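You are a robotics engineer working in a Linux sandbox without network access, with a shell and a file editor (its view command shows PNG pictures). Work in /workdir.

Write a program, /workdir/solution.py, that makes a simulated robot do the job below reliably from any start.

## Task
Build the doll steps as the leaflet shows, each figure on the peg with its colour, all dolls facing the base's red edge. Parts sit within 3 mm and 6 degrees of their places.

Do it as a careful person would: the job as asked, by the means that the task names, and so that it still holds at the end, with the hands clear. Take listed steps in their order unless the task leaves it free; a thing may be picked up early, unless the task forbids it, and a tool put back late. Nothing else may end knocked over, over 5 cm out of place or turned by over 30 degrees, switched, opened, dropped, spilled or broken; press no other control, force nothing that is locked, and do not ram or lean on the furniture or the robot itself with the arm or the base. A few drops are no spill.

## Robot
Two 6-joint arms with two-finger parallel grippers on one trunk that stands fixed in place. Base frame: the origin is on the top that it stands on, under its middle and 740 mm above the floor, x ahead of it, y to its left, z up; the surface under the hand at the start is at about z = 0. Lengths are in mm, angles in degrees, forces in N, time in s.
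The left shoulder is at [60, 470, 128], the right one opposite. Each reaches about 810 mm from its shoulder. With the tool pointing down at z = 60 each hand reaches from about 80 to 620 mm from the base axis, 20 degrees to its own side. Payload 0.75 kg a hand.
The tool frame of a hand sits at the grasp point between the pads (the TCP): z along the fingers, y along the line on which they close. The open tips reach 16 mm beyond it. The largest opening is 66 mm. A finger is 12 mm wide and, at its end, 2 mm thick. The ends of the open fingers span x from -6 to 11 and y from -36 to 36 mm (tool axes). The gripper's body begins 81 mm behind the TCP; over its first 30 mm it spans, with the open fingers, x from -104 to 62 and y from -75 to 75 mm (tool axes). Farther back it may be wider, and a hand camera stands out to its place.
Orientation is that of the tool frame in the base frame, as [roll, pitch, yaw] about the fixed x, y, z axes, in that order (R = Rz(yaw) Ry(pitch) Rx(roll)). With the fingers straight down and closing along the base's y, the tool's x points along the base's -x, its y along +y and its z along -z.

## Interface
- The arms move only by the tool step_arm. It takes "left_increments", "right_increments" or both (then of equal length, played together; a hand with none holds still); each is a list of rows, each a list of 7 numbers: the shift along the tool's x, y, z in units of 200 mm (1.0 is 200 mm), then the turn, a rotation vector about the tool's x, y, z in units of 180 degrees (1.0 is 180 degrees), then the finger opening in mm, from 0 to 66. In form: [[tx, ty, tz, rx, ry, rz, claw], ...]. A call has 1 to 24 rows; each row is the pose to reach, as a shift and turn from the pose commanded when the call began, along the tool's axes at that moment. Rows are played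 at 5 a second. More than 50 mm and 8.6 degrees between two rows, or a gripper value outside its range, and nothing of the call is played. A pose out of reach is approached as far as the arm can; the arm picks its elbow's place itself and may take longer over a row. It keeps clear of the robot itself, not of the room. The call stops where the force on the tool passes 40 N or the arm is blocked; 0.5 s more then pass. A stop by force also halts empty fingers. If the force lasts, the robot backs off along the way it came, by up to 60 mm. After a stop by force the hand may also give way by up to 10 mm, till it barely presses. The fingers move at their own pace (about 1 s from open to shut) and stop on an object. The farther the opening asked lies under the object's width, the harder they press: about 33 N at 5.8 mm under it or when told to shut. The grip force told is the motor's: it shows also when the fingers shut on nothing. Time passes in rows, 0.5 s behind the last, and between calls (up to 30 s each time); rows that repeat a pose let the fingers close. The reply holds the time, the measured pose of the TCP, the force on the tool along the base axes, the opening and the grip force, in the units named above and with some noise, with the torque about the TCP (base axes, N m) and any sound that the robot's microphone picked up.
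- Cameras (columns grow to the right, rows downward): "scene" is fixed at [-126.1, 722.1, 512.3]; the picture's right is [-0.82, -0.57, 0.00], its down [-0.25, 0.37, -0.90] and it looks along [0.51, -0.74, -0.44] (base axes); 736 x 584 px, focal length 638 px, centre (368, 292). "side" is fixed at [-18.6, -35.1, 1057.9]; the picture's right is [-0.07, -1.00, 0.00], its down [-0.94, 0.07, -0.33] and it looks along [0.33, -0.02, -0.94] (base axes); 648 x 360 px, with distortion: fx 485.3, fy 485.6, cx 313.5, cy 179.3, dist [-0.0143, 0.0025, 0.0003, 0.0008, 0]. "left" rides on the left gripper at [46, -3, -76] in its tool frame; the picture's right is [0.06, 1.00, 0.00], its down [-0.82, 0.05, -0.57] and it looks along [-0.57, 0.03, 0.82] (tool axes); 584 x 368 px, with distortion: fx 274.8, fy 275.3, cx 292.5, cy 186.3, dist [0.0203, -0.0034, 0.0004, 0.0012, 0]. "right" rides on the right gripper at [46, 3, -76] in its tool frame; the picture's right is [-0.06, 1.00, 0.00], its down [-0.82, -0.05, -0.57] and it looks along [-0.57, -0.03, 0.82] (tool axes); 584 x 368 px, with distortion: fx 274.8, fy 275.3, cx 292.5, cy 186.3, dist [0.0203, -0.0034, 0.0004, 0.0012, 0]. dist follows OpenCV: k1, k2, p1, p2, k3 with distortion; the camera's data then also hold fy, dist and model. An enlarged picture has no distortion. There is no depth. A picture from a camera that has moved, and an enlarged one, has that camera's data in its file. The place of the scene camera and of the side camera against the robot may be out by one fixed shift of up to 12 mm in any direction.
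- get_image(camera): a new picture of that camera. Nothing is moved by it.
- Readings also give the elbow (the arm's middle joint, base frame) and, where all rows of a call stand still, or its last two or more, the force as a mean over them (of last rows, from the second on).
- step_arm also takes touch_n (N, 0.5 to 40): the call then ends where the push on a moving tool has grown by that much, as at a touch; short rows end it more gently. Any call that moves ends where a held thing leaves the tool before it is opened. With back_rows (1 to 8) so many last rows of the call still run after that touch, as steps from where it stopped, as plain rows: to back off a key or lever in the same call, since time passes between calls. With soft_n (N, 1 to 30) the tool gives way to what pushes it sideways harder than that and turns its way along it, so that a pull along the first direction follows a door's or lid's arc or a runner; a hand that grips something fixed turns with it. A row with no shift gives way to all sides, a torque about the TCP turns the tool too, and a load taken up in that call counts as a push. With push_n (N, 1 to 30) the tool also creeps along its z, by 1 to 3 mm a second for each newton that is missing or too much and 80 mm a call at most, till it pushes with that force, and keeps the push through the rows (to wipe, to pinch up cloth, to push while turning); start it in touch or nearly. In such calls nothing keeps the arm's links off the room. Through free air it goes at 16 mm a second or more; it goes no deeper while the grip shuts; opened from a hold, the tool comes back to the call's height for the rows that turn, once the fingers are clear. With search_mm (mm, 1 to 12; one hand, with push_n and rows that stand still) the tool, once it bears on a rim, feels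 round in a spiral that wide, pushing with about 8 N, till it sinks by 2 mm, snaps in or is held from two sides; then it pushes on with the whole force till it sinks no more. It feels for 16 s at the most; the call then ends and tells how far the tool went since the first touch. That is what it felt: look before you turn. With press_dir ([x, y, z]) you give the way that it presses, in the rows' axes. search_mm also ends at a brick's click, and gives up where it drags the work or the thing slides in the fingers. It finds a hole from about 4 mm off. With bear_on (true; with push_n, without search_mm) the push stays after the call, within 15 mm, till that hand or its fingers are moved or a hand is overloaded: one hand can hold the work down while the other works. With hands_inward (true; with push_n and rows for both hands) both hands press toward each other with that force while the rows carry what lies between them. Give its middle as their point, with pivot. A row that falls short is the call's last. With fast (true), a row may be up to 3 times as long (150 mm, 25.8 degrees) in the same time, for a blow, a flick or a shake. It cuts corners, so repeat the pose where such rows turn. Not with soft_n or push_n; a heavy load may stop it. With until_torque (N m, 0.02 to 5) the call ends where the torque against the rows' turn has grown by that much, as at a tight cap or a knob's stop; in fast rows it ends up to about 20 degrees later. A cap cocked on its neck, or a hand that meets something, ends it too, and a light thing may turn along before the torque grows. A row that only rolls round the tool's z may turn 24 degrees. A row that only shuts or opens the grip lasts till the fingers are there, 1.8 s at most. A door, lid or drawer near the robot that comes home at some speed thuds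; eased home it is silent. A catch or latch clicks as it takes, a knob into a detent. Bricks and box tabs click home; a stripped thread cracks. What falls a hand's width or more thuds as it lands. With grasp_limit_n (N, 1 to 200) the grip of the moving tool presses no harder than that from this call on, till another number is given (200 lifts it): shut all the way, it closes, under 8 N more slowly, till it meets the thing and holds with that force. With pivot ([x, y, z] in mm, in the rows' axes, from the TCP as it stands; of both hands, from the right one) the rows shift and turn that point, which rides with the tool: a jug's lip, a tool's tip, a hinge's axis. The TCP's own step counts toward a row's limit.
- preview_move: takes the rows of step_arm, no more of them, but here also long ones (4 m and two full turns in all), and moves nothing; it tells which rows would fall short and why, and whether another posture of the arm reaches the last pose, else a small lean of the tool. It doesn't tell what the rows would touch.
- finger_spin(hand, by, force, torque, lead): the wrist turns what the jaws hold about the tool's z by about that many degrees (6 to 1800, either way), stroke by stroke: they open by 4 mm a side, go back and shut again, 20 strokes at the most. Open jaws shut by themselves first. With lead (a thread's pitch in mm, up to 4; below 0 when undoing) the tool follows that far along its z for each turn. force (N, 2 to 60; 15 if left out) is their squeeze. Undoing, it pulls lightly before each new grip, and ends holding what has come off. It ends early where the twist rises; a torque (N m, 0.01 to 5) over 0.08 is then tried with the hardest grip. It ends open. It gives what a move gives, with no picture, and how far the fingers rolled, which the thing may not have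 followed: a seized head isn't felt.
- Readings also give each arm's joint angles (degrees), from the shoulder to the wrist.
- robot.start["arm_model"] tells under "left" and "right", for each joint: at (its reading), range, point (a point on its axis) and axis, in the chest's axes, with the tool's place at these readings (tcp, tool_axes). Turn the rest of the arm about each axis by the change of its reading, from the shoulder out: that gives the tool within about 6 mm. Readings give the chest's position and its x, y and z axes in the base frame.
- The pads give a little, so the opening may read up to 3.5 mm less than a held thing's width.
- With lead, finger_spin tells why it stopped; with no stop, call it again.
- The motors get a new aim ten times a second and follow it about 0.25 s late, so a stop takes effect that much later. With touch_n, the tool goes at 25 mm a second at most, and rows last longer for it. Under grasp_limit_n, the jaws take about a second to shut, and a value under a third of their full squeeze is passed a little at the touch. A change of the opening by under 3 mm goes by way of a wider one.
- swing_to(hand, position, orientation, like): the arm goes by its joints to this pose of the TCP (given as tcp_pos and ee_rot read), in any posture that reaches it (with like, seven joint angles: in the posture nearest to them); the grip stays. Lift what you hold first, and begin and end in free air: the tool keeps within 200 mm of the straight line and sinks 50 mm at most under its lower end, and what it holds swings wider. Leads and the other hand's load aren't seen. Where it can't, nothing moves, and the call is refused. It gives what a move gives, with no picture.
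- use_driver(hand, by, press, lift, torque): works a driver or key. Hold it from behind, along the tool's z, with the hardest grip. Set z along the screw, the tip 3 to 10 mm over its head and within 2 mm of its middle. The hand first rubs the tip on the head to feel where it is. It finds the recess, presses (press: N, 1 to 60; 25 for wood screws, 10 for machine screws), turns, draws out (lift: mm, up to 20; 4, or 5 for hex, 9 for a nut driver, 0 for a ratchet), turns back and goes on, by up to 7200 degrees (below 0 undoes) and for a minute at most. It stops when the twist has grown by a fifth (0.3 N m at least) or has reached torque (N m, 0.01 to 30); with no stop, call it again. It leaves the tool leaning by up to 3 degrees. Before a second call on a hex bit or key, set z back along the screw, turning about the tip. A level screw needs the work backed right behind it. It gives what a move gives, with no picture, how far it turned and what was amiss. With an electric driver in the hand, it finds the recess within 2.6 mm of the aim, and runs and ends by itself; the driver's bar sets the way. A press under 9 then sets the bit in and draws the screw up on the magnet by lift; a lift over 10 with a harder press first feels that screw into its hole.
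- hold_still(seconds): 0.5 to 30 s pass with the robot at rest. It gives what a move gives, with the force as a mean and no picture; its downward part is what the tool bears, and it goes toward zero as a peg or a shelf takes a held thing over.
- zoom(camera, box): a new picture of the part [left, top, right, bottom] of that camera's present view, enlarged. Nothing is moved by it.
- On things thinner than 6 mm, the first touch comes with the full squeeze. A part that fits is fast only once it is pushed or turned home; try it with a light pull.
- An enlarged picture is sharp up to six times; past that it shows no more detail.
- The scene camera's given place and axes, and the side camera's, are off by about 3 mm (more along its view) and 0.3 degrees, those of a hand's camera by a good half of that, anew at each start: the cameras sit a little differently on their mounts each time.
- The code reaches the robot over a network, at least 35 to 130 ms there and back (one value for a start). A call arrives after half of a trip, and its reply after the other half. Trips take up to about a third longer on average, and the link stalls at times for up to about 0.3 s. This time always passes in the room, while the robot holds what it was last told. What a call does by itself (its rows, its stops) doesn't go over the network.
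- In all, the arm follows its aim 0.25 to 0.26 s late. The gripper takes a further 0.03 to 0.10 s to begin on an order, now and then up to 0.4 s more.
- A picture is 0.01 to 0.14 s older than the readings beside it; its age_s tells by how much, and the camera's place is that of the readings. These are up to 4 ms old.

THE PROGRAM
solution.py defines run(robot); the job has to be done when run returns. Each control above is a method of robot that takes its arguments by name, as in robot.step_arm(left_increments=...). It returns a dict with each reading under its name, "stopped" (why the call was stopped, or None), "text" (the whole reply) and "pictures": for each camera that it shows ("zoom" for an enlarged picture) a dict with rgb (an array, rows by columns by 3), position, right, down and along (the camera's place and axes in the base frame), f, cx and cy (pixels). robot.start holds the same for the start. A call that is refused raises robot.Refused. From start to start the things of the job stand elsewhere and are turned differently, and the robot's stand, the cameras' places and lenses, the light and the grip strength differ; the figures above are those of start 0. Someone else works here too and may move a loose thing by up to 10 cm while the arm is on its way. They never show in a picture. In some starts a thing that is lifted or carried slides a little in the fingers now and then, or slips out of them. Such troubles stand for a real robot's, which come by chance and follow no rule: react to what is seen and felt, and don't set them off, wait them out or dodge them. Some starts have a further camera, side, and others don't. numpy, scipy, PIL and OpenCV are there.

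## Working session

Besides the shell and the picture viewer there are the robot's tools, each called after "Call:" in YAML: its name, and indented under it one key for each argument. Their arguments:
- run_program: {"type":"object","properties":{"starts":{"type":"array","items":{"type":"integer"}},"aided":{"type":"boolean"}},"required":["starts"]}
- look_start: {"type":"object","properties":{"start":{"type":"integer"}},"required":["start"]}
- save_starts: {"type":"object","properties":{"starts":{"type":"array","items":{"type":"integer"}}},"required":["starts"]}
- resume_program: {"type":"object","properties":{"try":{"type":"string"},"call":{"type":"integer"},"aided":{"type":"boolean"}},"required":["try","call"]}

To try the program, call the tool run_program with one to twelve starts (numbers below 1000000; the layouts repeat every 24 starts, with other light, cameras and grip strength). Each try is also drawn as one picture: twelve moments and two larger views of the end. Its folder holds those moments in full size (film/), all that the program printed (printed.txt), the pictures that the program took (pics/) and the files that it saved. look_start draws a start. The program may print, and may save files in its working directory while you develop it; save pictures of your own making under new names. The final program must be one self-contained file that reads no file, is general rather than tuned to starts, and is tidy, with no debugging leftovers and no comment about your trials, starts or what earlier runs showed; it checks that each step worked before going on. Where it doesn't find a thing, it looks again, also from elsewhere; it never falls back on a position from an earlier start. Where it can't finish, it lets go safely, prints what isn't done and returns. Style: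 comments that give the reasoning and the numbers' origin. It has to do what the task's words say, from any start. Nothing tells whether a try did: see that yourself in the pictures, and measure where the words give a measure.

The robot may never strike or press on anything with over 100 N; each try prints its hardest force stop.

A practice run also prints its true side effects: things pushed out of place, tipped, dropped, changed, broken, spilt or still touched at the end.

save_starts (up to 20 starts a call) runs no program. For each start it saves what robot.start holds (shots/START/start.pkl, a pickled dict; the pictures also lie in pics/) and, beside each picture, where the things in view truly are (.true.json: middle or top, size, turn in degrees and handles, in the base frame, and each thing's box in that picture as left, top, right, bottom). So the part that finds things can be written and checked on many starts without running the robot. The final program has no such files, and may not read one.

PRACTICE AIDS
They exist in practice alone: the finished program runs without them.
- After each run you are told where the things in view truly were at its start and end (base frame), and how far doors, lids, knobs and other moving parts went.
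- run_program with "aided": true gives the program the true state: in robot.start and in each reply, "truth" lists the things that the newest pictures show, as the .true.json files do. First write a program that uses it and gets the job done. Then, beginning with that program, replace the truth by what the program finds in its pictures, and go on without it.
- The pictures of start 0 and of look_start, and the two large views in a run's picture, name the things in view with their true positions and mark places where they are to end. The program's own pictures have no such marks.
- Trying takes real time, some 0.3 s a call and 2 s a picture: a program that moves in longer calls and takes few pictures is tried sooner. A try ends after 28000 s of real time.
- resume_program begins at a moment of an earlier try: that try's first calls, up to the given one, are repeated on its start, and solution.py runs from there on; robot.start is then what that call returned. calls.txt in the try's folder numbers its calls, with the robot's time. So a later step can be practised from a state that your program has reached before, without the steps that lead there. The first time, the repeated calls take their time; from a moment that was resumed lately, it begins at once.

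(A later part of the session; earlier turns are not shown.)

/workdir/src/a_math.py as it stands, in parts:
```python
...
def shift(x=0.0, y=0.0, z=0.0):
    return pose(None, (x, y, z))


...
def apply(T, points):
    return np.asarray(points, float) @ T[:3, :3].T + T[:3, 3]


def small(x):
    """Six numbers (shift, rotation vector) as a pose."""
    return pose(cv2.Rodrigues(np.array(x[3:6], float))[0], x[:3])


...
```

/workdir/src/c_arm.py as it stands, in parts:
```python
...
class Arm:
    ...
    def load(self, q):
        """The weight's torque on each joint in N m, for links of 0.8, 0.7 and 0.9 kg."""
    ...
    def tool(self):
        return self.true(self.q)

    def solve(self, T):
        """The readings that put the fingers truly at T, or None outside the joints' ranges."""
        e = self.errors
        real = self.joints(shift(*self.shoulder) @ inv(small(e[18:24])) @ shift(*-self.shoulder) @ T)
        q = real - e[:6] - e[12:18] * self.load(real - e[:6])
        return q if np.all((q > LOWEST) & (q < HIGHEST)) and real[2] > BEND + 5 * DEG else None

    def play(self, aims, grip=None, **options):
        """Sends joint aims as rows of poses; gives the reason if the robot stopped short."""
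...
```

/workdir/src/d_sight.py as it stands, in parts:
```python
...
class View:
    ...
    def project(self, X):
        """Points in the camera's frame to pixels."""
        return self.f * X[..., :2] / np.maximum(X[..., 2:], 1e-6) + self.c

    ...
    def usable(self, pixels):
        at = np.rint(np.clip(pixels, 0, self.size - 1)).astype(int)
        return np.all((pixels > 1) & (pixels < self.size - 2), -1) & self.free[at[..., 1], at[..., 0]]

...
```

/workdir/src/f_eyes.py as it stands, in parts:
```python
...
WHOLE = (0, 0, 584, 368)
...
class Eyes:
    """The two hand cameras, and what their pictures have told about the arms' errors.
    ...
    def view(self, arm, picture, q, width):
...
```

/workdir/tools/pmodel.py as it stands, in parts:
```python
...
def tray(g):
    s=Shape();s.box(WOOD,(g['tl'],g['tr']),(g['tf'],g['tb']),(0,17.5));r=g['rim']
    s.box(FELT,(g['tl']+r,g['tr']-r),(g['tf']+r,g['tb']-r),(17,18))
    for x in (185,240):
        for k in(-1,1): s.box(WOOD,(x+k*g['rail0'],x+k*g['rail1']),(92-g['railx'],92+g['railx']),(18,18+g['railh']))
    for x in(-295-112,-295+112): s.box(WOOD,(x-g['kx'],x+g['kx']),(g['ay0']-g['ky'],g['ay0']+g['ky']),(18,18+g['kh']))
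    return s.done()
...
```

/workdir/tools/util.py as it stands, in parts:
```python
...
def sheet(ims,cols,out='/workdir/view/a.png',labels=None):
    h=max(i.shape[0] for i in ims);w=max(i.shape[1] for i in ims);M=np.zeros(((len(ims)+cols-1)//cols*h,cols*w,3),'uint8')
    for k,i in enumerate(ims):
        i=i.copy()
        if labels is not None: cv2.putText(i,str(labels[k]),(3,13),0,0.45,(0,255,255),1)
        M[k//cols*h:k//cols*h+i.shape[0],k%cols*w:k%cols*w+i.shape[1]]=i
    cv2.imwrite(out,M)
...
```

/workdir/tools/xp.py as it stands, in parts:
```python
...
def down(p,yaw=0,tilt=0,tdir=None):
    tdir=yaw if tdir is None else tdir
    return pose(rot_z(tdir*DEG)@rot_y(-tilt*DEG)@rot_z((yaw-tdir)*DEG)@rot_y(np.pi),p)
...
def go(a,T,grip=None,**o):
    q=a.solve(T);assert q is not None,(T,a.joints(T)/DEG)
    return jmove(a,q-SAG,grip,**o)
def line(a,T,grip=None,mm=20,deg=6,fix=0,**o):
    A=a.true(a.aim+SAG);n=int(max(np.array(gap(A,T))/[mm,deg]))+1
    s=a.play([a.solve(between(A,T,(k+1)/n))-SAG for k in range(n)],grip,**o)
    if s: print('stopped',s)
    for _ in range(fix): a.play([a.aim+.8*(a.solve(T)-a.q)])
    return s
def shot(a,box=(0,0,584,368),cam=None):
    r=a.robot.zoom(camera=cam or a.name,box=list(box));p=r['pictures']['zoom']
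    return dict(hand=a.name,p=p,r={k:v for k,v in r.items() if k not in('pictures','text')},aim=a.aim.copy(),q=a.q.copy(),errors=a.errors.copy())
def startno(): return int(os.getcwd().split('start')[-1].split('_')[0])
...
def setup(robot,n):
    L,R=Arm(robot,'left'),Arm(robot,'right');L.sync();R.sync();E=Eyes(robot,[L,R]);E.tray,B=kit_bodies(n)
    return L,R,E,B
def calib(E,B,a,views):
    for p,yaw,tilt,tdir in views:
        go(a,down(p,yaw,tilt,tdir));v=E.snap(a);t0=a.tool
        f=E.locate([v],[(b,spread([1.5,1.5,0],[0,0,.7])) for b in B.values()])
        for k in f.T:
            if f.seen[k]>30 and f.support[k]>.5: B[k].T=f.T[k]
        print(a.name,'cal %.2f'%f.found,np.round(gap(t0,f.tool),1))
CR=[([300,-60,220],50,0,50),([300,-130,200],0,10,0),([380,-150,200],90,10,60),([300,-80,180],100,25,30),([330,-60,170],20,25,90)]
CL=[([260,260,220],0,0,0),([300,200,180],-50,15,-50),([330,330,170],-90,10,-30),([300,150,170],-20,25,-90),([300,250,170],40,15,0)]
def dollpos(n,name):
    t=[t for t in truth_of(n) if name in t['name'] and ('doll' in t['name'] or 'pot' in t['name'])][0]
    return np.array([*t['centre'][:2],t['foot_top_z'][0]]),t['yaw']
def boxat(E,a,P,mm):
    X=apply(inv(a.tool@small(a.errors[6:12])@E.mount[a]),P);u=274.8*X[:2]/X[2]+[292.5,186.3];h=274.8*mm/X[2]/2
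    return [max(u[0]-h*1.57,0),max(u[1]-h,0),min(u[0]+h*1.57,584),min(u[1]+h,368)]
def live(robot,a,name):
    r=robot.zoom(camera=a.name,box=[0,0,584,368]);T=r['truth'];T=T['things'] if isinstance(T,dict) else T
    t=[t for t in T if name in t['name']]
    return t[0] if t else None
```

Call:
run_program:
  starts: [11,16,22,20,2]
  aided: true

```text
start 11: the program ran to its end; ended at 63 s after 57 calls; force stops 0; side effects: doll red is still touched; picture: runs/010_start11/film.png
truly, at the start (base frame, mm): grooved base middle [329.0, 48.0, 28.0], turned -90.0 degrees; stepped side middle [421.0, -137.0, 78.0], turned -90.0 degrees; stepped side middle [421.0, -192.0, 78.0], turned -90.0 degrees; green tread middle [395.0, 343.0, 35.0], turned -90.0 degrees; yellow doll middle [551.0, -81.0, 30.0], turned 125.0 degrees; blue doll middle [430.0, -346.0, 48.0], turned -67.0 degrees; pink doll middle [295.0, -276.0, 48.0], turned 133.0 degrees; white doll middle [171.0, -206.0, 30.0], turned -95.0 degrees; yellow tread middle [227.0, 343.0, 35.0], turned -90.0 degrees; purple doll middle [147.0, 29.0, 30.0], turned 78.0 degrees; green doll middle [489.0, -256.0, 48.0], turned 24.0 degrees; orange doll middle [207.0, 32.0, 48.0], turned -2.0 degrees; red tread middle [311.0, 343.0, 35.0], turned -90.0 degrees; red doll middle [241.0, -149.0, 53.0], turned 118.0 degrees; toy water pot middle [308.0, -414.0, 30.0], turned -60.0 degrees; black doll middle [154.0, -281.0, 35.0], turned -30.0 degrees
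truly, at the end (base frame, mm): grooved base middle [329.0, 48.0, 28.0], turned -90.0 degrees; stepped side middle [421.0, -137.0, 78.0], turned -90.0 degrees; stepped side middle [421.0, -192.0, 78.0], turned -90.0 degrees; green tread middle [395.0, 343.0, 35.0], turned -90.0 degrees; yellow doll middle [551.0, -81.0, 30.0], turned 125.0 degrees; blue doll middle [430.0, -346.0, 48.0], turned -67.0 degrees; pink doll middle [295.0, -276.0, 48.0], turned 133.0 degrees; white doll middle [171.0, -206.0, 30.0], turned -95.0 degrees; yellow tread middle [227.0, 343.0, 35.0], turned -90.0 degrees; purple doll middle [147.0, 29.0, 30.0], turned 78.0 degrees; green doll middle [489.0, -256.0, 48.0], turned 24.0 degrees; orange doll middle [207.0, 32.0, 48.0], turned -2.0 degrees; red tread middle [311.0, 343.0, 35.0], turned -90.0 degrees; red doll middle [304.0, -57.0, 237.0], turned -89.0 degrees; toy water pot middle [308.0, -414.0, 30.0], turned -60.0 degrees; black doll middle [154.0, -281.0, 35.0], turned -30.0 degrees
left cal 0.67 [4.4 2.9]
left cal 0.81 [2.9 0.5]
left cal 0.85 [3.9 0.6]
left cal 0.83 [0.8 0.1]
right cal 0.78 [8.3 3.5]
right cal 0.81 [3.3 0.8]
right cal 0.86 [4.  0.6]
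right cal 0.82 [2.3 0.4]
right cal 0.88 [1.7 0.1]
w 27.6 {'name': 'red doll', 'centre': [241.0, -149.0, 53.0], 'size': [30.0, 30.0, 69.0], 'yaw': 119.0, 'tilt': 0, 'foot_top_z': [18.0, 87.0]}
w 27.6 {'name': 'red doll', 'centre': [240.0, -151.0, 185.0], 'size': [30.0, 30.0, 69.0], 'yaw': 119.0, 'tilt': 1, 'foot_top_z': [150.0, 220.0]} [ 242.21 -150.58  179.08]
w 27.3 {'name': 'red doll', 'centre': [304.0, -57.0, 237.0], 'size': [30.0, 30.0, 69.0], 'yaw': -89.0, 'tilt': 1, 'foot_top_z': [202.0, 271.0]} [301.26 -60.54 230.59]

start 16: the program ran to its end; ended at 66 s after 57 calls; force stops 0; side effects: doll blue is still touched; picture: runs/010_start16/film.png
truly, at the start (base frame, mm): grooved base middle [342.0, -19.0, 28.0], turned -92.0 degrees; stepped side middle [429.0, -206.0, 78.0], turned -92.0 degrees; stepped side middle [428.0, -261.0, 78.0], turned -92.0 degrees; green tread middle [416.0, 274.0, 35.0], turned -92.0 degrees; yellow doll middle [162.0, -168.0, 30.0], turned -4.0 degrees; blue doll middle [366.0, -301.0, 48.0], turned -136.0 degrees; pink doll middle [560.0, -331.0, 12.0], turned -58.0 degrees; white doll middle [482.0, -77.0, 48.0], turned 156.0 degrees; yellow tread middle [248.0, 279.0, 35.0], turned -92.0 degrees; purple doll middle [228.0, -177.0, 48.0], turned 105.0 degrees; green doll middle [131.0, -330.0, 30.0], turned -38.0 degrees; orange doll middle [166.0, 64.0, 30.0], turned 174.0 degrees; red tread middle [332.0, 277.0, 35.0], turned -92.0 degrees; red doll middle [226.0, -257.0, 53.0], turned -160.0 degrees; toy water pot middle [168.0, -355.0, 13.0], turned 147.0 degrees; black doll middle [306.0, -430.0, 53.0], turned -8.0 degrees
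truly, at the end (base frame, mm): grooved base middle [342.0, -19.0, 28.0], turned -92.0 degrees; stepped side middle [429.0, -206.0, 78.0], turned -92.0 degrees; stepped side middle [428.0, -261.0, 78.0], turned -92.0 degrees; green tread middle [416.0, 274.0, 35.0], turned -92.0 degrees; yellow doll middle [162.0, -168.0, 30.0], turned -4.0 degrees; blue doll middle [313.0, -62.0, 218.0], turned 90.0 degrees; pink doll middle [560.0, -331.0, 12.0], turned -58.0 degrees; white doll middle [482.0, -77.0, 48.0], turned 156.0 degrees; yellow tread middle [248.0, 279.0, 35.0], turned -92.0 degrees; purple doll middle [228.0, -177.0, 48.0], turned 105.0 degrees; green doll middle [131.0, -330.0, 30.0], turned -38.0 degrees; orange doll middle [166.0, 64.0, 30.0], turned 174.0 degrees; red tread middle [332.0, 277.0, 35.0], turned -92.0 degrees; red doll middle [226.0, -257.0, 53.0], turned -160.0 degrees; toy water pot middle [168.0, -355.0, 13.0], turned 147.0 degrees; black doll middle [306.0, -430.0, 53.0], turned -8.0 degrees
left cal 0.47 [8.7 2. ]
left cal 0.68 [7. 2.]
left cal 0.67 [2.5 0.5]
left cal 0.69 [0.9 0.1]
right cal 0.76 [2.8 1.4]
right cal 0.77 [0.5 0.7]
right cal 0.80 [2.7 0.2]
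right cal 0.76 [3.6 0.4]
right cal 0.73 [1.7 0.4]
w 25.2 {'name': 'blue doll', 'centre': [365.0, -302.0, 48.0], 'size': [30.0, 30.0, 59.0], 'yaw': -136.0, 'tilt': 0, 'foot_top_z': [18.0, 78.0]}
w 16.7 {'name': 'blue doll', 'centre': [360.0, -295.0, 178.0], 'size': [30.0, 30.0, 59.0], 'yaw': -136.0, 'tilt': 2, 'foot_top_z': [147.0, 208.0]} [ 365.93 -300.66  188.33]
w 16.7 {'name': 'blue doll', 'centre': [313.0, -62.0, 218.0], 'size': [30.0, 30.0, 59.0], 'yaw': 90.0, 'tilt': 1, 'foot_top_z': [188.0, 248.0]} [300.39 -61.15 230.76]

start 22: the program ran to its end; ended at 64 s after 57 calls; force stops 0; side effects: doll blue is still touched; picture: runs/010_start22/film.png
truly, at the start (base frame, mm): grooved base middle [334.0, 13.0, 28.0], turned -91.0 degrees; stepped side middle [424.0, -173.0, 78.0], turned -91.0 degrees; stepped side middle [424.0, -228.0, 78.0], turned -91.0 degrees; green tread middle [402.0, 308.0, 35.0], turned -91.0 degrees; yellow doll middle [465.0, -130.0, 48.0], turned 48.0 degrees; blue doll middle [483.0, -291.0, 48.0], turned -123.0 degrees; pink doll middle [341.0, -438.0, 30.0], turned -116.0 degrees; white doll middle [311.0, -292.0, 48.0], turned -156.0 degrees; yellow tread middle [234.0, 309.0, 35.0], turned -91.0 degrees; purple doll middle [174.0, -41.0, 30.0], turned 169.0 degrees; green doll middle [143.0, -370.0, 30.0], turned 138.0 degrees; orange doll middle [495.0, -372.0, 48.0], turned 19.0 degrees; red tread middle [318.0, 308.0, 35.0], turned -91.0 degrees; red doll middle [265.0, -368.0, 53.0], turned -159.0 degrees; toy water pot middle [119.0, -244.0, 13.0], turned -82.0 degrees; black doll middle [155.0, -179.0, 35.0], turned 107.0 degrees
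truly, at the end (base frame, mm): grooved base middle [334.0, 13.0, 28.0], turned -91.0 degrees; stepped side middle [424.0, -173.0, 78.0], turned -91.0 degrees; stepped side middle [423.0, -220.0, 77.0], turned -91.0 degrees; green tread middle [402.0, 308.0, 35.0], turned -91.0 degrees; yellow doll middle [465.0, -130.0, 48.0], turned 48.0 degrees; blue doll middle [303.0, -61.0, 213.0], turned 91.0 degrees; pink doll middle [341.0, -438.0, 30.0], turned -116.0 degrees; white doll middle [311.0, -292.0, 48.0], turned -156.0 degrees; yellow tread middle [234.0, 309.0, 35.0], turned -91.0 degrees; purple doll middle [174.0, -41.0, 30.0], turned 169.0 degrees; green doll middle [143.0, -370.0, 30.0], turned 138.0 degrees; orange doll middle [495.0, -372.0, 48.0], turned 19.0 degrees; red tread middle [318.0, 308.0, 35.0], turned -91.0 degrees; red doll middle [265.0, -368.0, 53.0], turned -159.0 degrees; toy water pot middle [119.0, -244.0, 13.0], turned -82.0 degrees; black doll middle [155.0, -179.0, 35.0], turned 107.0 degrees
left cal 0.84 [7.1 3. ]
left cal 0.88 [5.8 1. ]
left cal 0.88 [4.8 0.9]
left cal 0.91 [0.8 0.1]
right cal 0.73 [9.4 3.9]
right cal 0.77 [2.9 0.4]
right cal 0.81 [2.  0.4]
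right cal 0.76 [5.4 0.3]
right cal 0.72 [1.8 0.2]
w 19.3 {'name': 'blue doll', 'centre': [485.0, -288.0, 48.0], 'size': [30.0, 30.0, 59.0], 'yaw': -122.0, 'tilt': 1, 'foot_top_z': [18.0, 78.0]}
w 19.3 {'name': 'blue doll', 'centre': [486.0, -287.0, 179.0], 'size': [30.0, 30.0, 59.0], 'yaw': -122.0, 'tilt': 1, 'foot_top_z': [149.0, 209.0]} [ 482.66 -290.65  198.  ]
w 19.3 {'name': 'blue doll', 'centre': [303.0, -61.0, 212.0], 'size': [30.0, 30.0, 59.0], 'yaw': 90.0, 'tilt': 1, 'foot_top_z': [183.0, 242.0]} [300.8  -60.71 230.43]

start 20: the program ran to its end; ended at 67 s after 59 calls; force stops 0; side effects: none; picture: runs/010_start20/film.png
truly, at the start (base frame, mm): grooved base middle [270.0, -6.0, 28.0], turned 168.0 degrees; stepped side middle [430.0, -194.0, 78.0], turned -89.0 degrees; stepped side middle [430.0, -249.0, 78.0], turned -89.0 degrees; green tread middle [398.0, 286.0, 35.0], turned -89.0 degrees; yellow doll middle [149.0, -240.0, 12.0], turned -80.0 degrees; blue doll middle [374.0, -307.0, 48.0], turned 26.0 degrees; pink doll middle [385.0, -434.0, 48.0], turned 126.0 degrees; white doll middle [510.0, -100.0, 48.0], turned -99.0 degrees; yellow tread middle [230.0, 284.0, 35.0], turned -89.0 degrees; purple doll middle [143.0, -286.0, 30.0], turned -128.0 degrees; green doll middle [289.0, -360.0, 48.0], turned 98.0 degrees; orange doll middle [451.0, -130.0, 48.0], turned 59.0 degrees; red tread middle [314.0, 285.0, 35.0], turned -89.0 degrees; red doll middle [137.0, -424.0, 50.0], turned -28.0 degrees; toy water pot middle [222.0, -374.0, 48.0], turned 41.0 degrees; black doll middle [155.0, -364.0, 35.0], turned -84.0 degrees
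truly, at the end (base frame, mm): grooved base middle [270.0, -6.0, 28.0], turned 168.0 degrees; stepped side middle [430.0, -194.0, 78.0], turned -89.0 degrees; stepped side middle [430.0, -249.0, 78.0], turned -89.0 degrees; green tread middle [398.0, 286.0, 35.0], turned -89.0 degrees; yellow doll middle [149.0, -240.0, 12.0], turned -80.0 degrees; blue doll middle [374.0, -307.0, 48.0], turned 26.0 degrees; pink doll middle [385.0, -434.0, 48.0], turned 126.0 degrees; white doll middle [510.0, -100.0, 48.0], turned -99.0 degrees; yellow tread middle [230.0, 284.0, 35.0], turned -89.0 degrees; purple doll middle [143.0, -286.0, 30.0], turned -128.0 degrees; green doll middle [289.0, -360.0, 48.0], turned 98.0 degrees; orange doll middle [451.0, -130.0, 48.0], turned 59.0 degrees; red tread middle [314.0, 285.0, 35.0], turned -89.0 degrees; red doll middle [137.0, -424.0, 50.0], turned -28.0 degrees; toy water pot middle [233.0, -368.0, 48.0], turned 47.0 degrees; black doll middle [155.0, -364.0, 35.0], turned -84.0 degrees
left cal 0.65 [13.4  5.2]
left cal 0.85 [8.1 1.7]
left cal 0.83 [2.5 1.5]
left cal 0.87 [5.7 0.2]
right cal 0.75 [11.7  3. ]
right cal 0.60 [4.1 0.7]
right cal 0.80 [2.4 0.4]
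right cal 0.82 [3.1 0.6]
right cal 0.83 [3.  0.3]
w 0.0 {'name': 'toy water pot', 'centre': [233.0, -367.0, 49.0], 'size': [34.0, 33.0, 60.0], 'yaw': 47.0, 'tilt': 3, 'foot_top_z': [17.0, 80.0]}
w 0.0 {'name': 'toy water pot', 'centre': [233.0, -368.0, 48.0], 'size': [34.0, 33.0, 60.0], 'yaw': 47.0, 'tilt': 0, 'foot_top_z': [18.0, 78.0]} [ 222.46 -374.07  190.48]
w 0.0 {'name': 'toy water pot', 'centre': [233.0, -368.0, 48.0], 'size': [34.0, 33.0, 60.0], 'yaw': 47.0, 'tilt': 0, 'foot_top_z': [18.0, 78.0]} [299.83 -59.55 228.44]

start 2: the program ran to its end; ended at 67 s after 59 calls; force stops 0; side effects: doll purple is still touched; picture: runs/010_start2/film.png
truly, at the start (base frame, mm): grooved base middle [342.0, 64.0, 28.0], turned -91.0 degrees; stepped side middle [431.0, -122.0, 78.0], turned -91.0 degrees; stepped side middle [430.0, -177.0, 78.0], turned -91.0 degrees; green tread middle [413.0, 358.0, 35.0], turned -91.0 degrees; yellow doll middle [204.0, 62.0, 48.0], turned -64.0 degrees; blue doll middle [503.0, 34.0, 48.0], turned 147.0 degrees; pink doll middle [146.0, -49.0, 12.0], turned 75.0 degrees; white doll middle [467.0, -55.0, 48.0], turned 138.0 degrees; yellow tread middle [245.0, 361.0, 35.0], turned -91.0 degrees; purple doll middle [269.0, -132.0, 48.0], turned 72.0 degrees; green doll middle [402.0, -311.0, 48.0], turned -141.0 degrees; orange doll middle [206.0, -244.0, 48.0], turned -8.0 degrees; red tread middle [329.0, 360.0, 35.0], turned -91.0 degrees; red doll middle [162.0, -140.0, 35.0], turned 98.0 degrees; toy water pot middle [152.0, -283.0, 30.0], turned -89.0 degrees; black doll middle [507.0, -229.0, 53.0], turned 158.0 degrees
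truly, at the end (base frame, mm): grooved base middle [342.0, 64.0, 28.0], turned -91.0 degrees; stepped side middle [431.0, -122.0, 78.0], turned -91.0 degrees; stepped side middle [430.0, -177.0, 78.0], turned -91.0 degrees; green tread middle [413.0, 358.0, 35.0], turned -91.0 degrees; yellow doll middle [204.0, 62.0, 48.0], turned -64.0 degrees; blue doll middle [503.0, 34.0, 48.0], turned 147.0 degrees; pink doll middle [146.0, -49.0, 12.0], turned 75.0 degrees; white doll middle [467.0, -55.0, 48.0], turned 138.0 degrees; yellow tread middle [245.0, 361.0, 35.0], turned -91.0 degrees; purple doll middle [298.0, -61.0, 232.0], turned -180.0 degrees; green doll middle [402.0, -311.0, 48.0], turned -141.0 degrees; orange doll middle [206.0, -244.0, 48.0], turned -8.0 degrees; red tread middle [329.0, 360.0, 35.0], turned -91.0 degrees; red doll middle [162.0, -140.0, 35.0], turned 98.0 degrees; toy water pot middle [152.0, -283.0, 30.0], turned -89.0 degrees; black doll middle [507.0, -229.0, 53.0], turned 158.0 degrees
left cal 0.77 [5.5 2.9]
left cal 0.86 [3.1 1.2]
left cal 0.91 [1.3 0.2]
left cal 0.83 [2.  0.2]
right cal 0.83 [11.2  3.8]
right cal 0.82 [4.1 0.8]
right cal 0.89 [3.  0.9]
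right cal 0.84 [3.  0.4]
right cal 0.86 [2.5 0.3]
w 26.6 {'name': 'purple doll', 'centre': [270.0, -133.0, 48.0], 'size': [30.0, 30.0, 59.0], 'yaw': 72.0, 'tilt': 0, 'foot_top_z': [18.0, 78.0]}
w 26.6 {'name': 'purple doll', 'centre': [269.0, -133.0, 181.0], 'size': [30.0, 30.0, 59.0], 'yaw': 72.0, 'tilt': 1, 'foot_top_z': [151.0, 211.0]} [ 269.23 -132.88  178.47]
w 26.6 {'name': 'purple doll', 'centre': [298.0, -61.0, 232.0], 'size': [30.0, 30.0, 59.0], 'yaw': -180.0, 'tilt': 1, 'foot_top_z': [202.0, 262.0]} [299.92 -59.57 229.58]
```

```bash
cd /workdir && python3 - <<'E'
import sys;sys.path.insert(0,'tools')
from xp import *
ims=[]
for s in(11,16,22,2):
    L=pickle.load(open(f'runs/010_start{s}/log.pkl','rb'));print([l['tag'] for l in L])
    ims+=[l['p']['rgb'][...,::-1] for l in L if l['tag'] in('grip','bottom')]+[L[-1]['p']['rgb'][...,::-1]]
sheet(ims,3)
E
```

```text
['pre', 'at', 'grip', 'held', 'heldz', 'bottom', 'side', 'side', 'side', 'side', 'side', 'side', 'heldz']
['pre', 'at', 'grip', 'held', 'heldz', 'bottom', 'side', 'side', 'side', 'side', 'side', 'side', 'heldz']
['pre', 'at', 'grip', 'held', 'heldz', 'bottom', 'side', 'side', 'side', 'side', 'side', 'side', 'heldz']
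['pre', 'at', 'grip', 'held', 'heldz', 'bottom', 'side', 'side', 'side', 'side', 'side', 'side', 'side', 'heldz']
```

View /workdir/view/a.png

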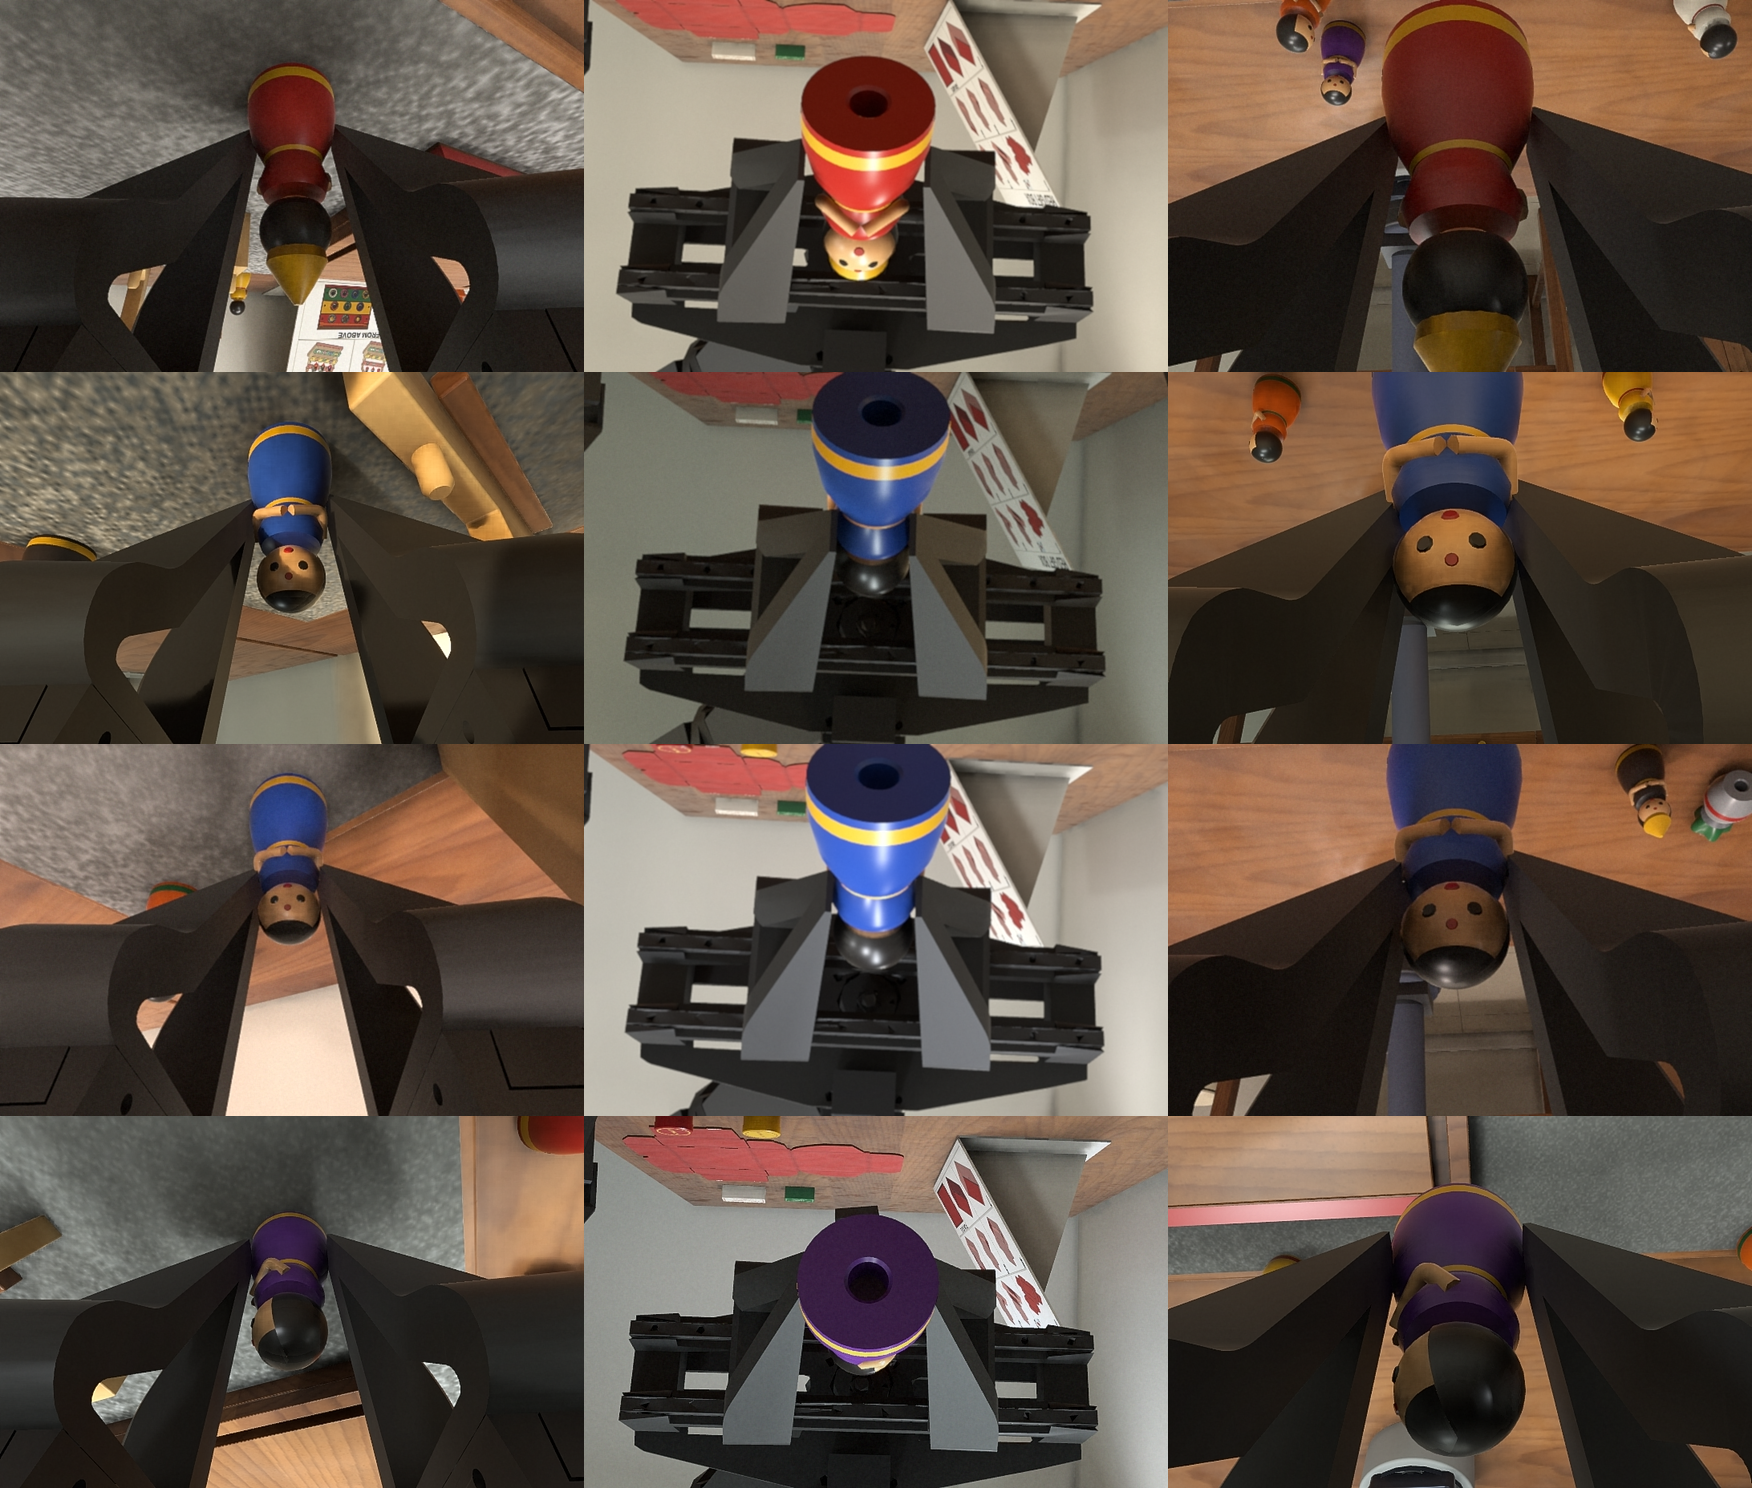

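```bash
cd /workdir && python3 - <<'E'
import sys;sys.path.insert(0,'tools')
from xp import *
ims=[]
for s in(11,22,16):
    L=pickle.load(open(f'runs/010_start{s}/log.pkl','rb'))
    ims+=[l['p']['rgb'][::-1,::-1,::-1][:,140:440] for l in L if l['tag'] in('side',)]
L=pickle.load(open(f'runs/010_start20/log.pkl','rb'))
ims+=[l['p']['rgb'][::-1,::-1,::-1][:,140:440] for l in L[:3]]
sheet(ims,6)
E
```

```text
(no output)
```

View /workdir/view/a.png

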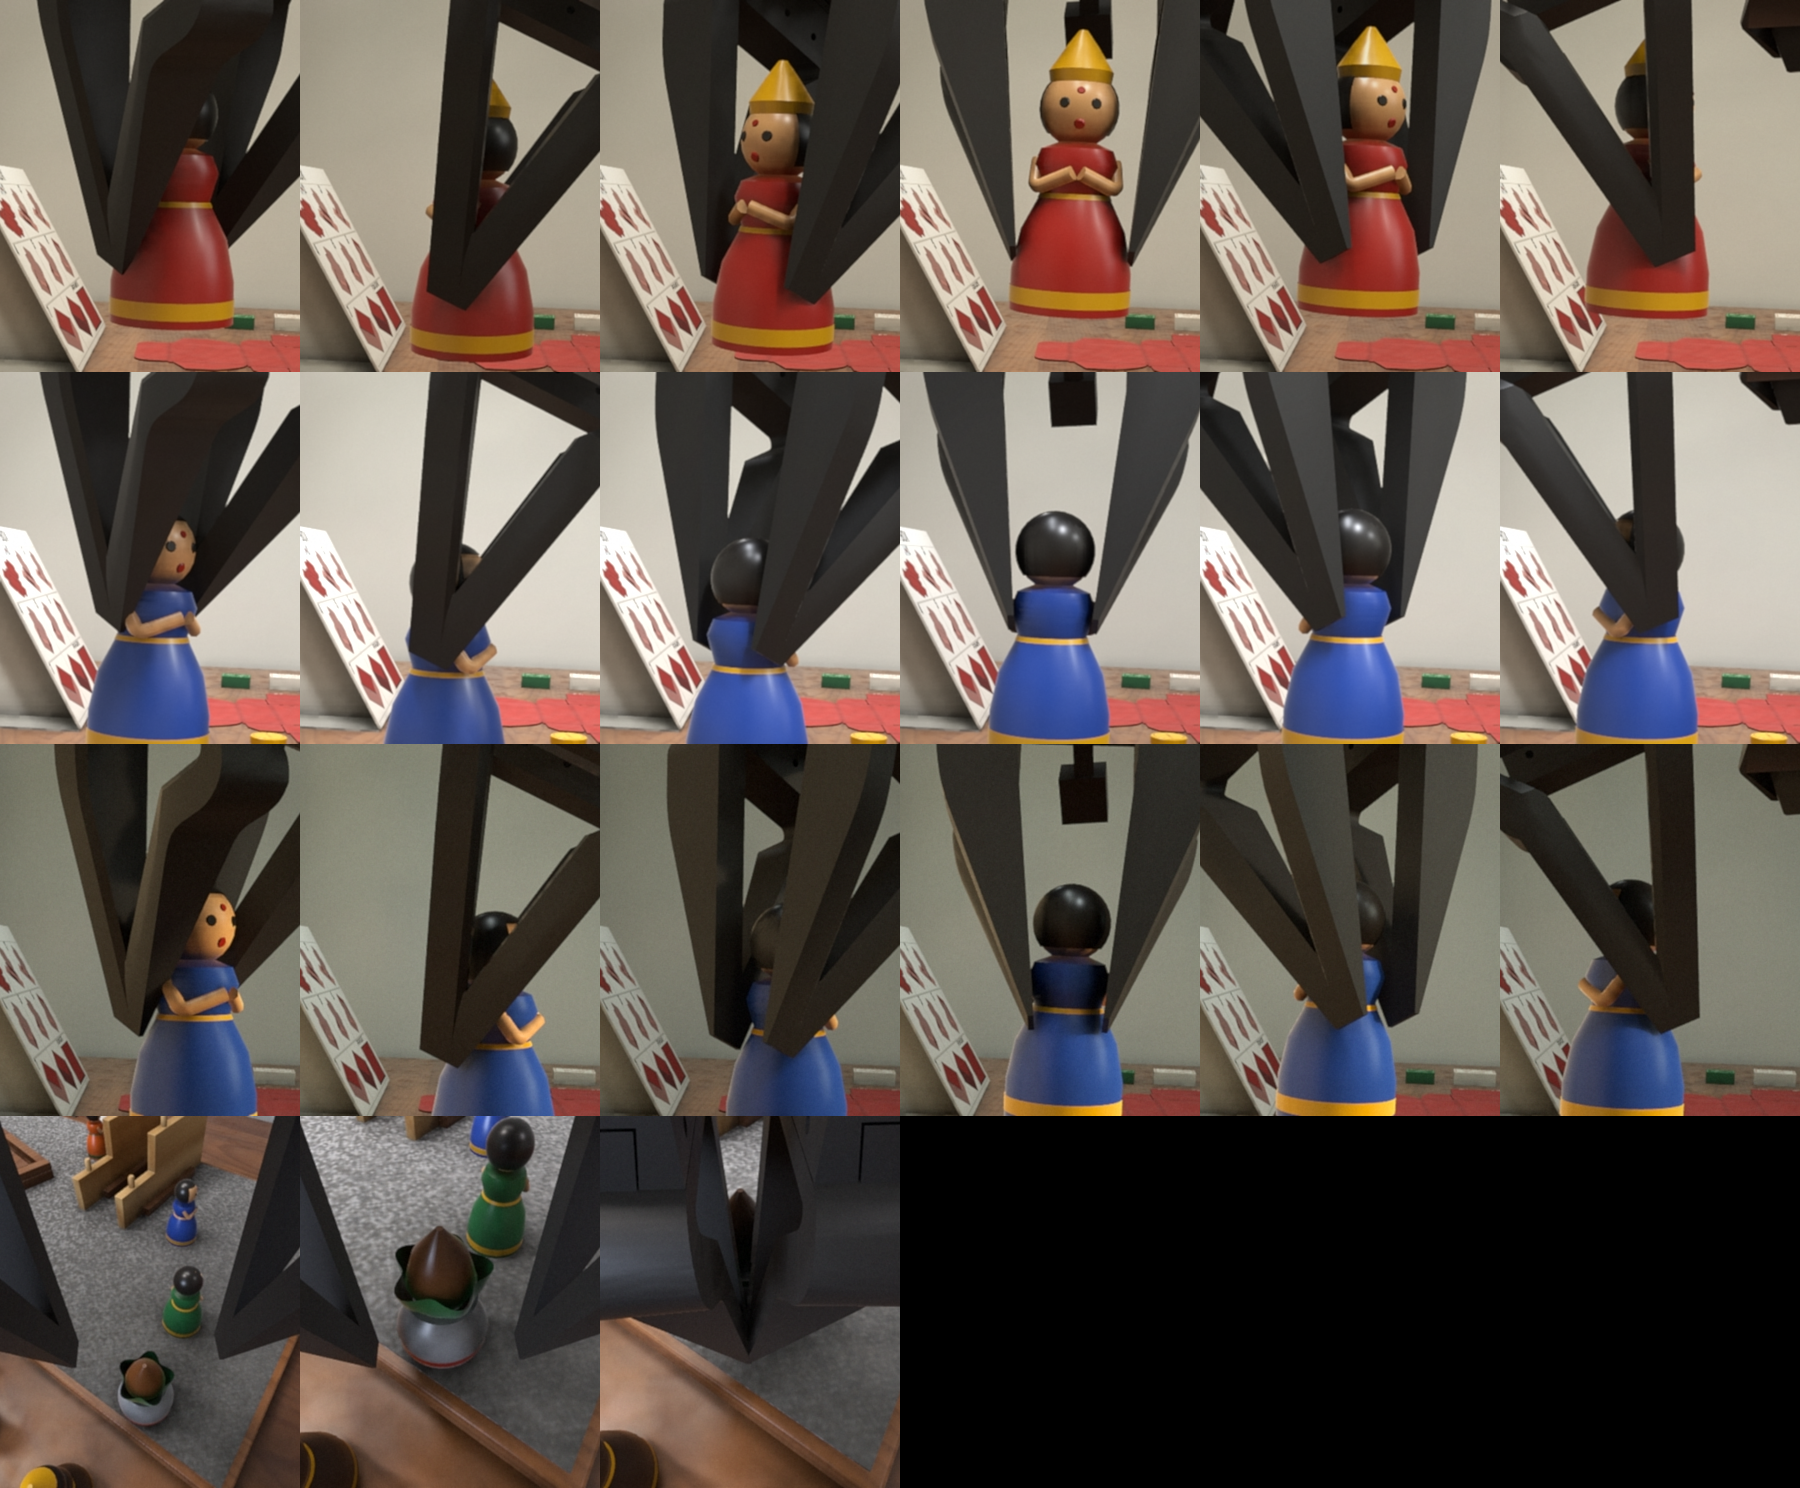

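```bash
cd /workdir
cat > tools/cover.py <<'E'
from xp import *
class Rb: start=pickle.load(open('/workdir/shots/7/start.pkl','rb'))
L,R=Arm(Rb,'left'),Arm(Rb,'right');E=Eyes(Rb,[L,R])
pic=dict(rgb=np.zeros((372,584,3)),f=279.8,cx=293.4,cy=187.9)
X,Y=np.meshgrid(np.arange(90,640,15),np.arange(-600,600,15));P=np.c_[X.ravel(),Y.ravel(),np.full(X.size,30)]
W=(np.hypot(P[:,0]-60,abs(P[:,1])-470)>60)*np.where(P[:,1]>200,.5,1)*np.where((P[:,1]>-25)&(P[:,0]>590),0,1)
def cov(a,T):
    v=E.view(a,pic,a.q,66);Z=apply(inv(T@v.mount),P);d=np.linalg.norm(Z,axis=1);u=v.project(Z)
    ok=(Z[:,2]>0)
    for du in((0,0),(12,0),(-12,0),(0,12),(0,-12)): ok&=v.usable(u+du)
    return ok*np.clip((620-d)/200,0,1)
rng=np.random.default_rng(1);C=[]
while len(C)<2500:
    a=R if rng.random()<.6 else L;s=1 if a is L else -1
    c=(int(rng.integers(15,48))*10,s*int(rng.integers(0,55))*10,int(rng.choice([240,270,300])),int(rng.integers(-12,12))*15,int(rng.choice([-15,0,0,15])))
    T=down(c[:3],c[3],c[4]);q=a.solve(T)
    if q is None or abs(q[5])>130*DEG or q[2]<35*DEG or q[4]>115*DEG or np.hypot(c[0]-60,abs(c[1])-470)<220 or np.hypot(*c[:2])<220 or (c[0]>400 and c[1]>-100): continue
    C.append((a.name,c,cov(a,T),q))
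M=np.array([c[2] for c in C]);val=lambda n:((1-np.exp(-1.2*n))*W).sum(-1)
sel=[0]*12
for it in range(4):
    for k in range(12):
        ok=np.array([c[0]==('right' if k<7 else 'left') for c in C])
        sel[k]=np.argmax(val(M[sel].sum(0)-M[sel[k]]+M)*ok)
for k in sel: print(C[k][:2],(C[k][3]/DEG).round())
n=M[sel].sum(0).reshape(X.shape)
for r in n[::-3,::2]: print(''.join(str(int(min(x+.5,9))) for x in r))
E
python3 tools/cover.py
```

```text
('right', (320, -540, 270, 15, -15)) [-10.  -8.  92.  -7. 109. -27.]
('right', (360, -460, 300, 105, -15)) [ 12. -11.  90. -15. 100. -96.]
('right', (400, -420, 300, 60, -15)) [ 15.   5.  71. -12. 114. -49.]
('right', (170, -190, 270, 0, -15)) [ 60.  -7.  91.  13. 103.  62.]
('right', (230, -270, 300, 0, -15)) [ 42. -10.  89.  11. 112.  45.]
('right', (350, -540, 300, 120, -15)) [  -5.  -17.   95.  -12.   93. -127.]
('right', (310, -120, 270, 60, 0)) [ 54.  16.  61.   0. 103.  -6.]
('left', (250, 310, 300, 15, -15)) [-31. -14.  92. -12. 111. -50.]
('left', (290, 520, 300, -105, -15)) [  0. -26. 102.  15.  99. 108.]
('left', (260, 50, 300, 30, -15)) [-58.  28.  37. -17. 115. -95.]
('left', (310, 460, 300, -120, -15)) [-14. -23. 100.  15.  98. 109.]
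('left', (370, 130, 270, -45, 0)) [-48.  23.  49.   0. 107.  -3.]
3333222111111000000
1112222222112221110
1111122222333221110
0112122233222223110
0123333333222222112
1233333333121222110
2233333332222223321
2223333333322332220
2222333232222223111
2222222232333211111
2222333333333311111
1322122443333332211
2232233343333333211
2234333432222221111
1133443211143222111
1121332343233222211
1122323444334332211
1133332345654443311
1133333344565443322
1234455444444333212
2244554344443322222
2243455334443233212
1233434333433333332
1223323334433343333
0222243334444443333
1222233333344333322
1222232222222322222
```

```bash
cd /workdir && cat > solution.py <<'E'
import sys
sys.path.insert(0,'/workdir/tools')
from xp import *
VL=[(250,310,300,15,-15),(370,130,270,-45,0),(260,50,300,30,-15),(310,460,300,-120,-15),(290,520,300,-105,-15)]
VR=[(310,-120,270,60,0),(170,-190,270,0,-15),(230,-270,300,0,-15),(400,-420,300,60,-15),(360,-460,300,105,-15),(350,-540,300,120,-15),(320,-540,270,15,-15)]
def run(robot):
    n=startno();L,R,E,B=setup(robot,n);log=[]
    def save(): pickle.dump(log,open('log.pkl','wb'))
    def pic(a,box=WHOLE,tag=''):
        s=shot(a,box);s.update(tag=tag,tool=a.tool,mount=small(a.errors[6:12])@E.mount[a],width=a.width,other=(R if a is L else L).tool);log.append(s);save()
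    pickle.dump({k:v for k,v in robot.start.items()},open('start.pkl','wb'))
    go(R,down([250,-450,300],0))
    for a,V in((L,VL),(R,VR)):
        for v in V: go(a,down(v[:3],v[3],v[4]));pic(a,tag='survey')
    if n not in(26,31): return
    go(R,down([250,-450,300],0));calib(E,B,L,CL[:4]);go(L,down([250,400,280],0));calib(E,B,R,CR)
    if n==26:
        p,yaw=dollpos(n,'pot');g=30;h=20;tilt=0
        go(R,down(p+[0,0,170],g))
        for k in range(2):
            G=down(p+[0,0,h],g,tilt)
            go(R,G@shift(0,0,-80),55);pic(R,tag='pre')
            line(R,G,mm=12,fix=2);t=live(robot,R,'pot')
            if t and np.hypot(*(t['centre'][:2]-p[:2]))>5: print('moved',t['centre']);p[:2]=t['centre'][:2];line(R,G@shift(0,0,-80));continue
            break
        pic(R,tag='at');R.play([R.aim],0);R.play([R.aim]);print('w',R.width);pic(R,tag='grip')
        line(R,shift(0,0,180)@G);print('w',R.width);pic(R,boxat(E,R,R.tool[:3,3],70),'heldz')
        go(R,down([300,-200,250],30));go(R,down([300,-60,230],90,75))
        go(L,down([300,70,215],-90,50))
        P=R.tool[:3,3];pic(L,boxat(E,L,P,90),'bottom')
        for yaw in(90,45,-90):
            go(R,down([300,-60,220],yaw,0));pic(L,boxat(E,L,P,90),'side')
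    else:
        go(R,down([250,-350,300],0))
        A=E.tray.T@shift(-295,145.3,29)
        G=down(apply(A,[0,0,98]),-90)
        go(L,shift(0,0,100)@G,30);pic(L,tag='pre');line(L,G,mm=12,fix=2);pic(L,tag='at');L.play([L.aim],0);L.play([L.aim]);print('w',L.width);pic(L,tag='grip')
        line(L,shift(0,0,20)@G,mm=6);line(L,shift(-50,0,150)@G);pic(L,tag='held')
        go(L,down([340,130,260],0));go(R,down([300,-150,210],90,50))
        for yaw in(0,20):
            go(L,down([340,130,260],yaw));pic(R,tag='arch');pic(R,boxat(E,R,apply(L.tool,[0,0,50]),170),'arch')
            for k in(-1,1): pic(R,boxat(E,R,apply(L.tool,[112*k,0,95]),60),'foot')
        go(L,down([340,130,260],-90));pic(R,boxat(E,R,apply(L.tool,[-112,0,90]),70),'foot');pic(L,tag='held')
        go(R,down([250,-350,300],0));go(L,down([360,330,200],0));pic(L,tag='sockets')
E
```

```text
(no output)
```

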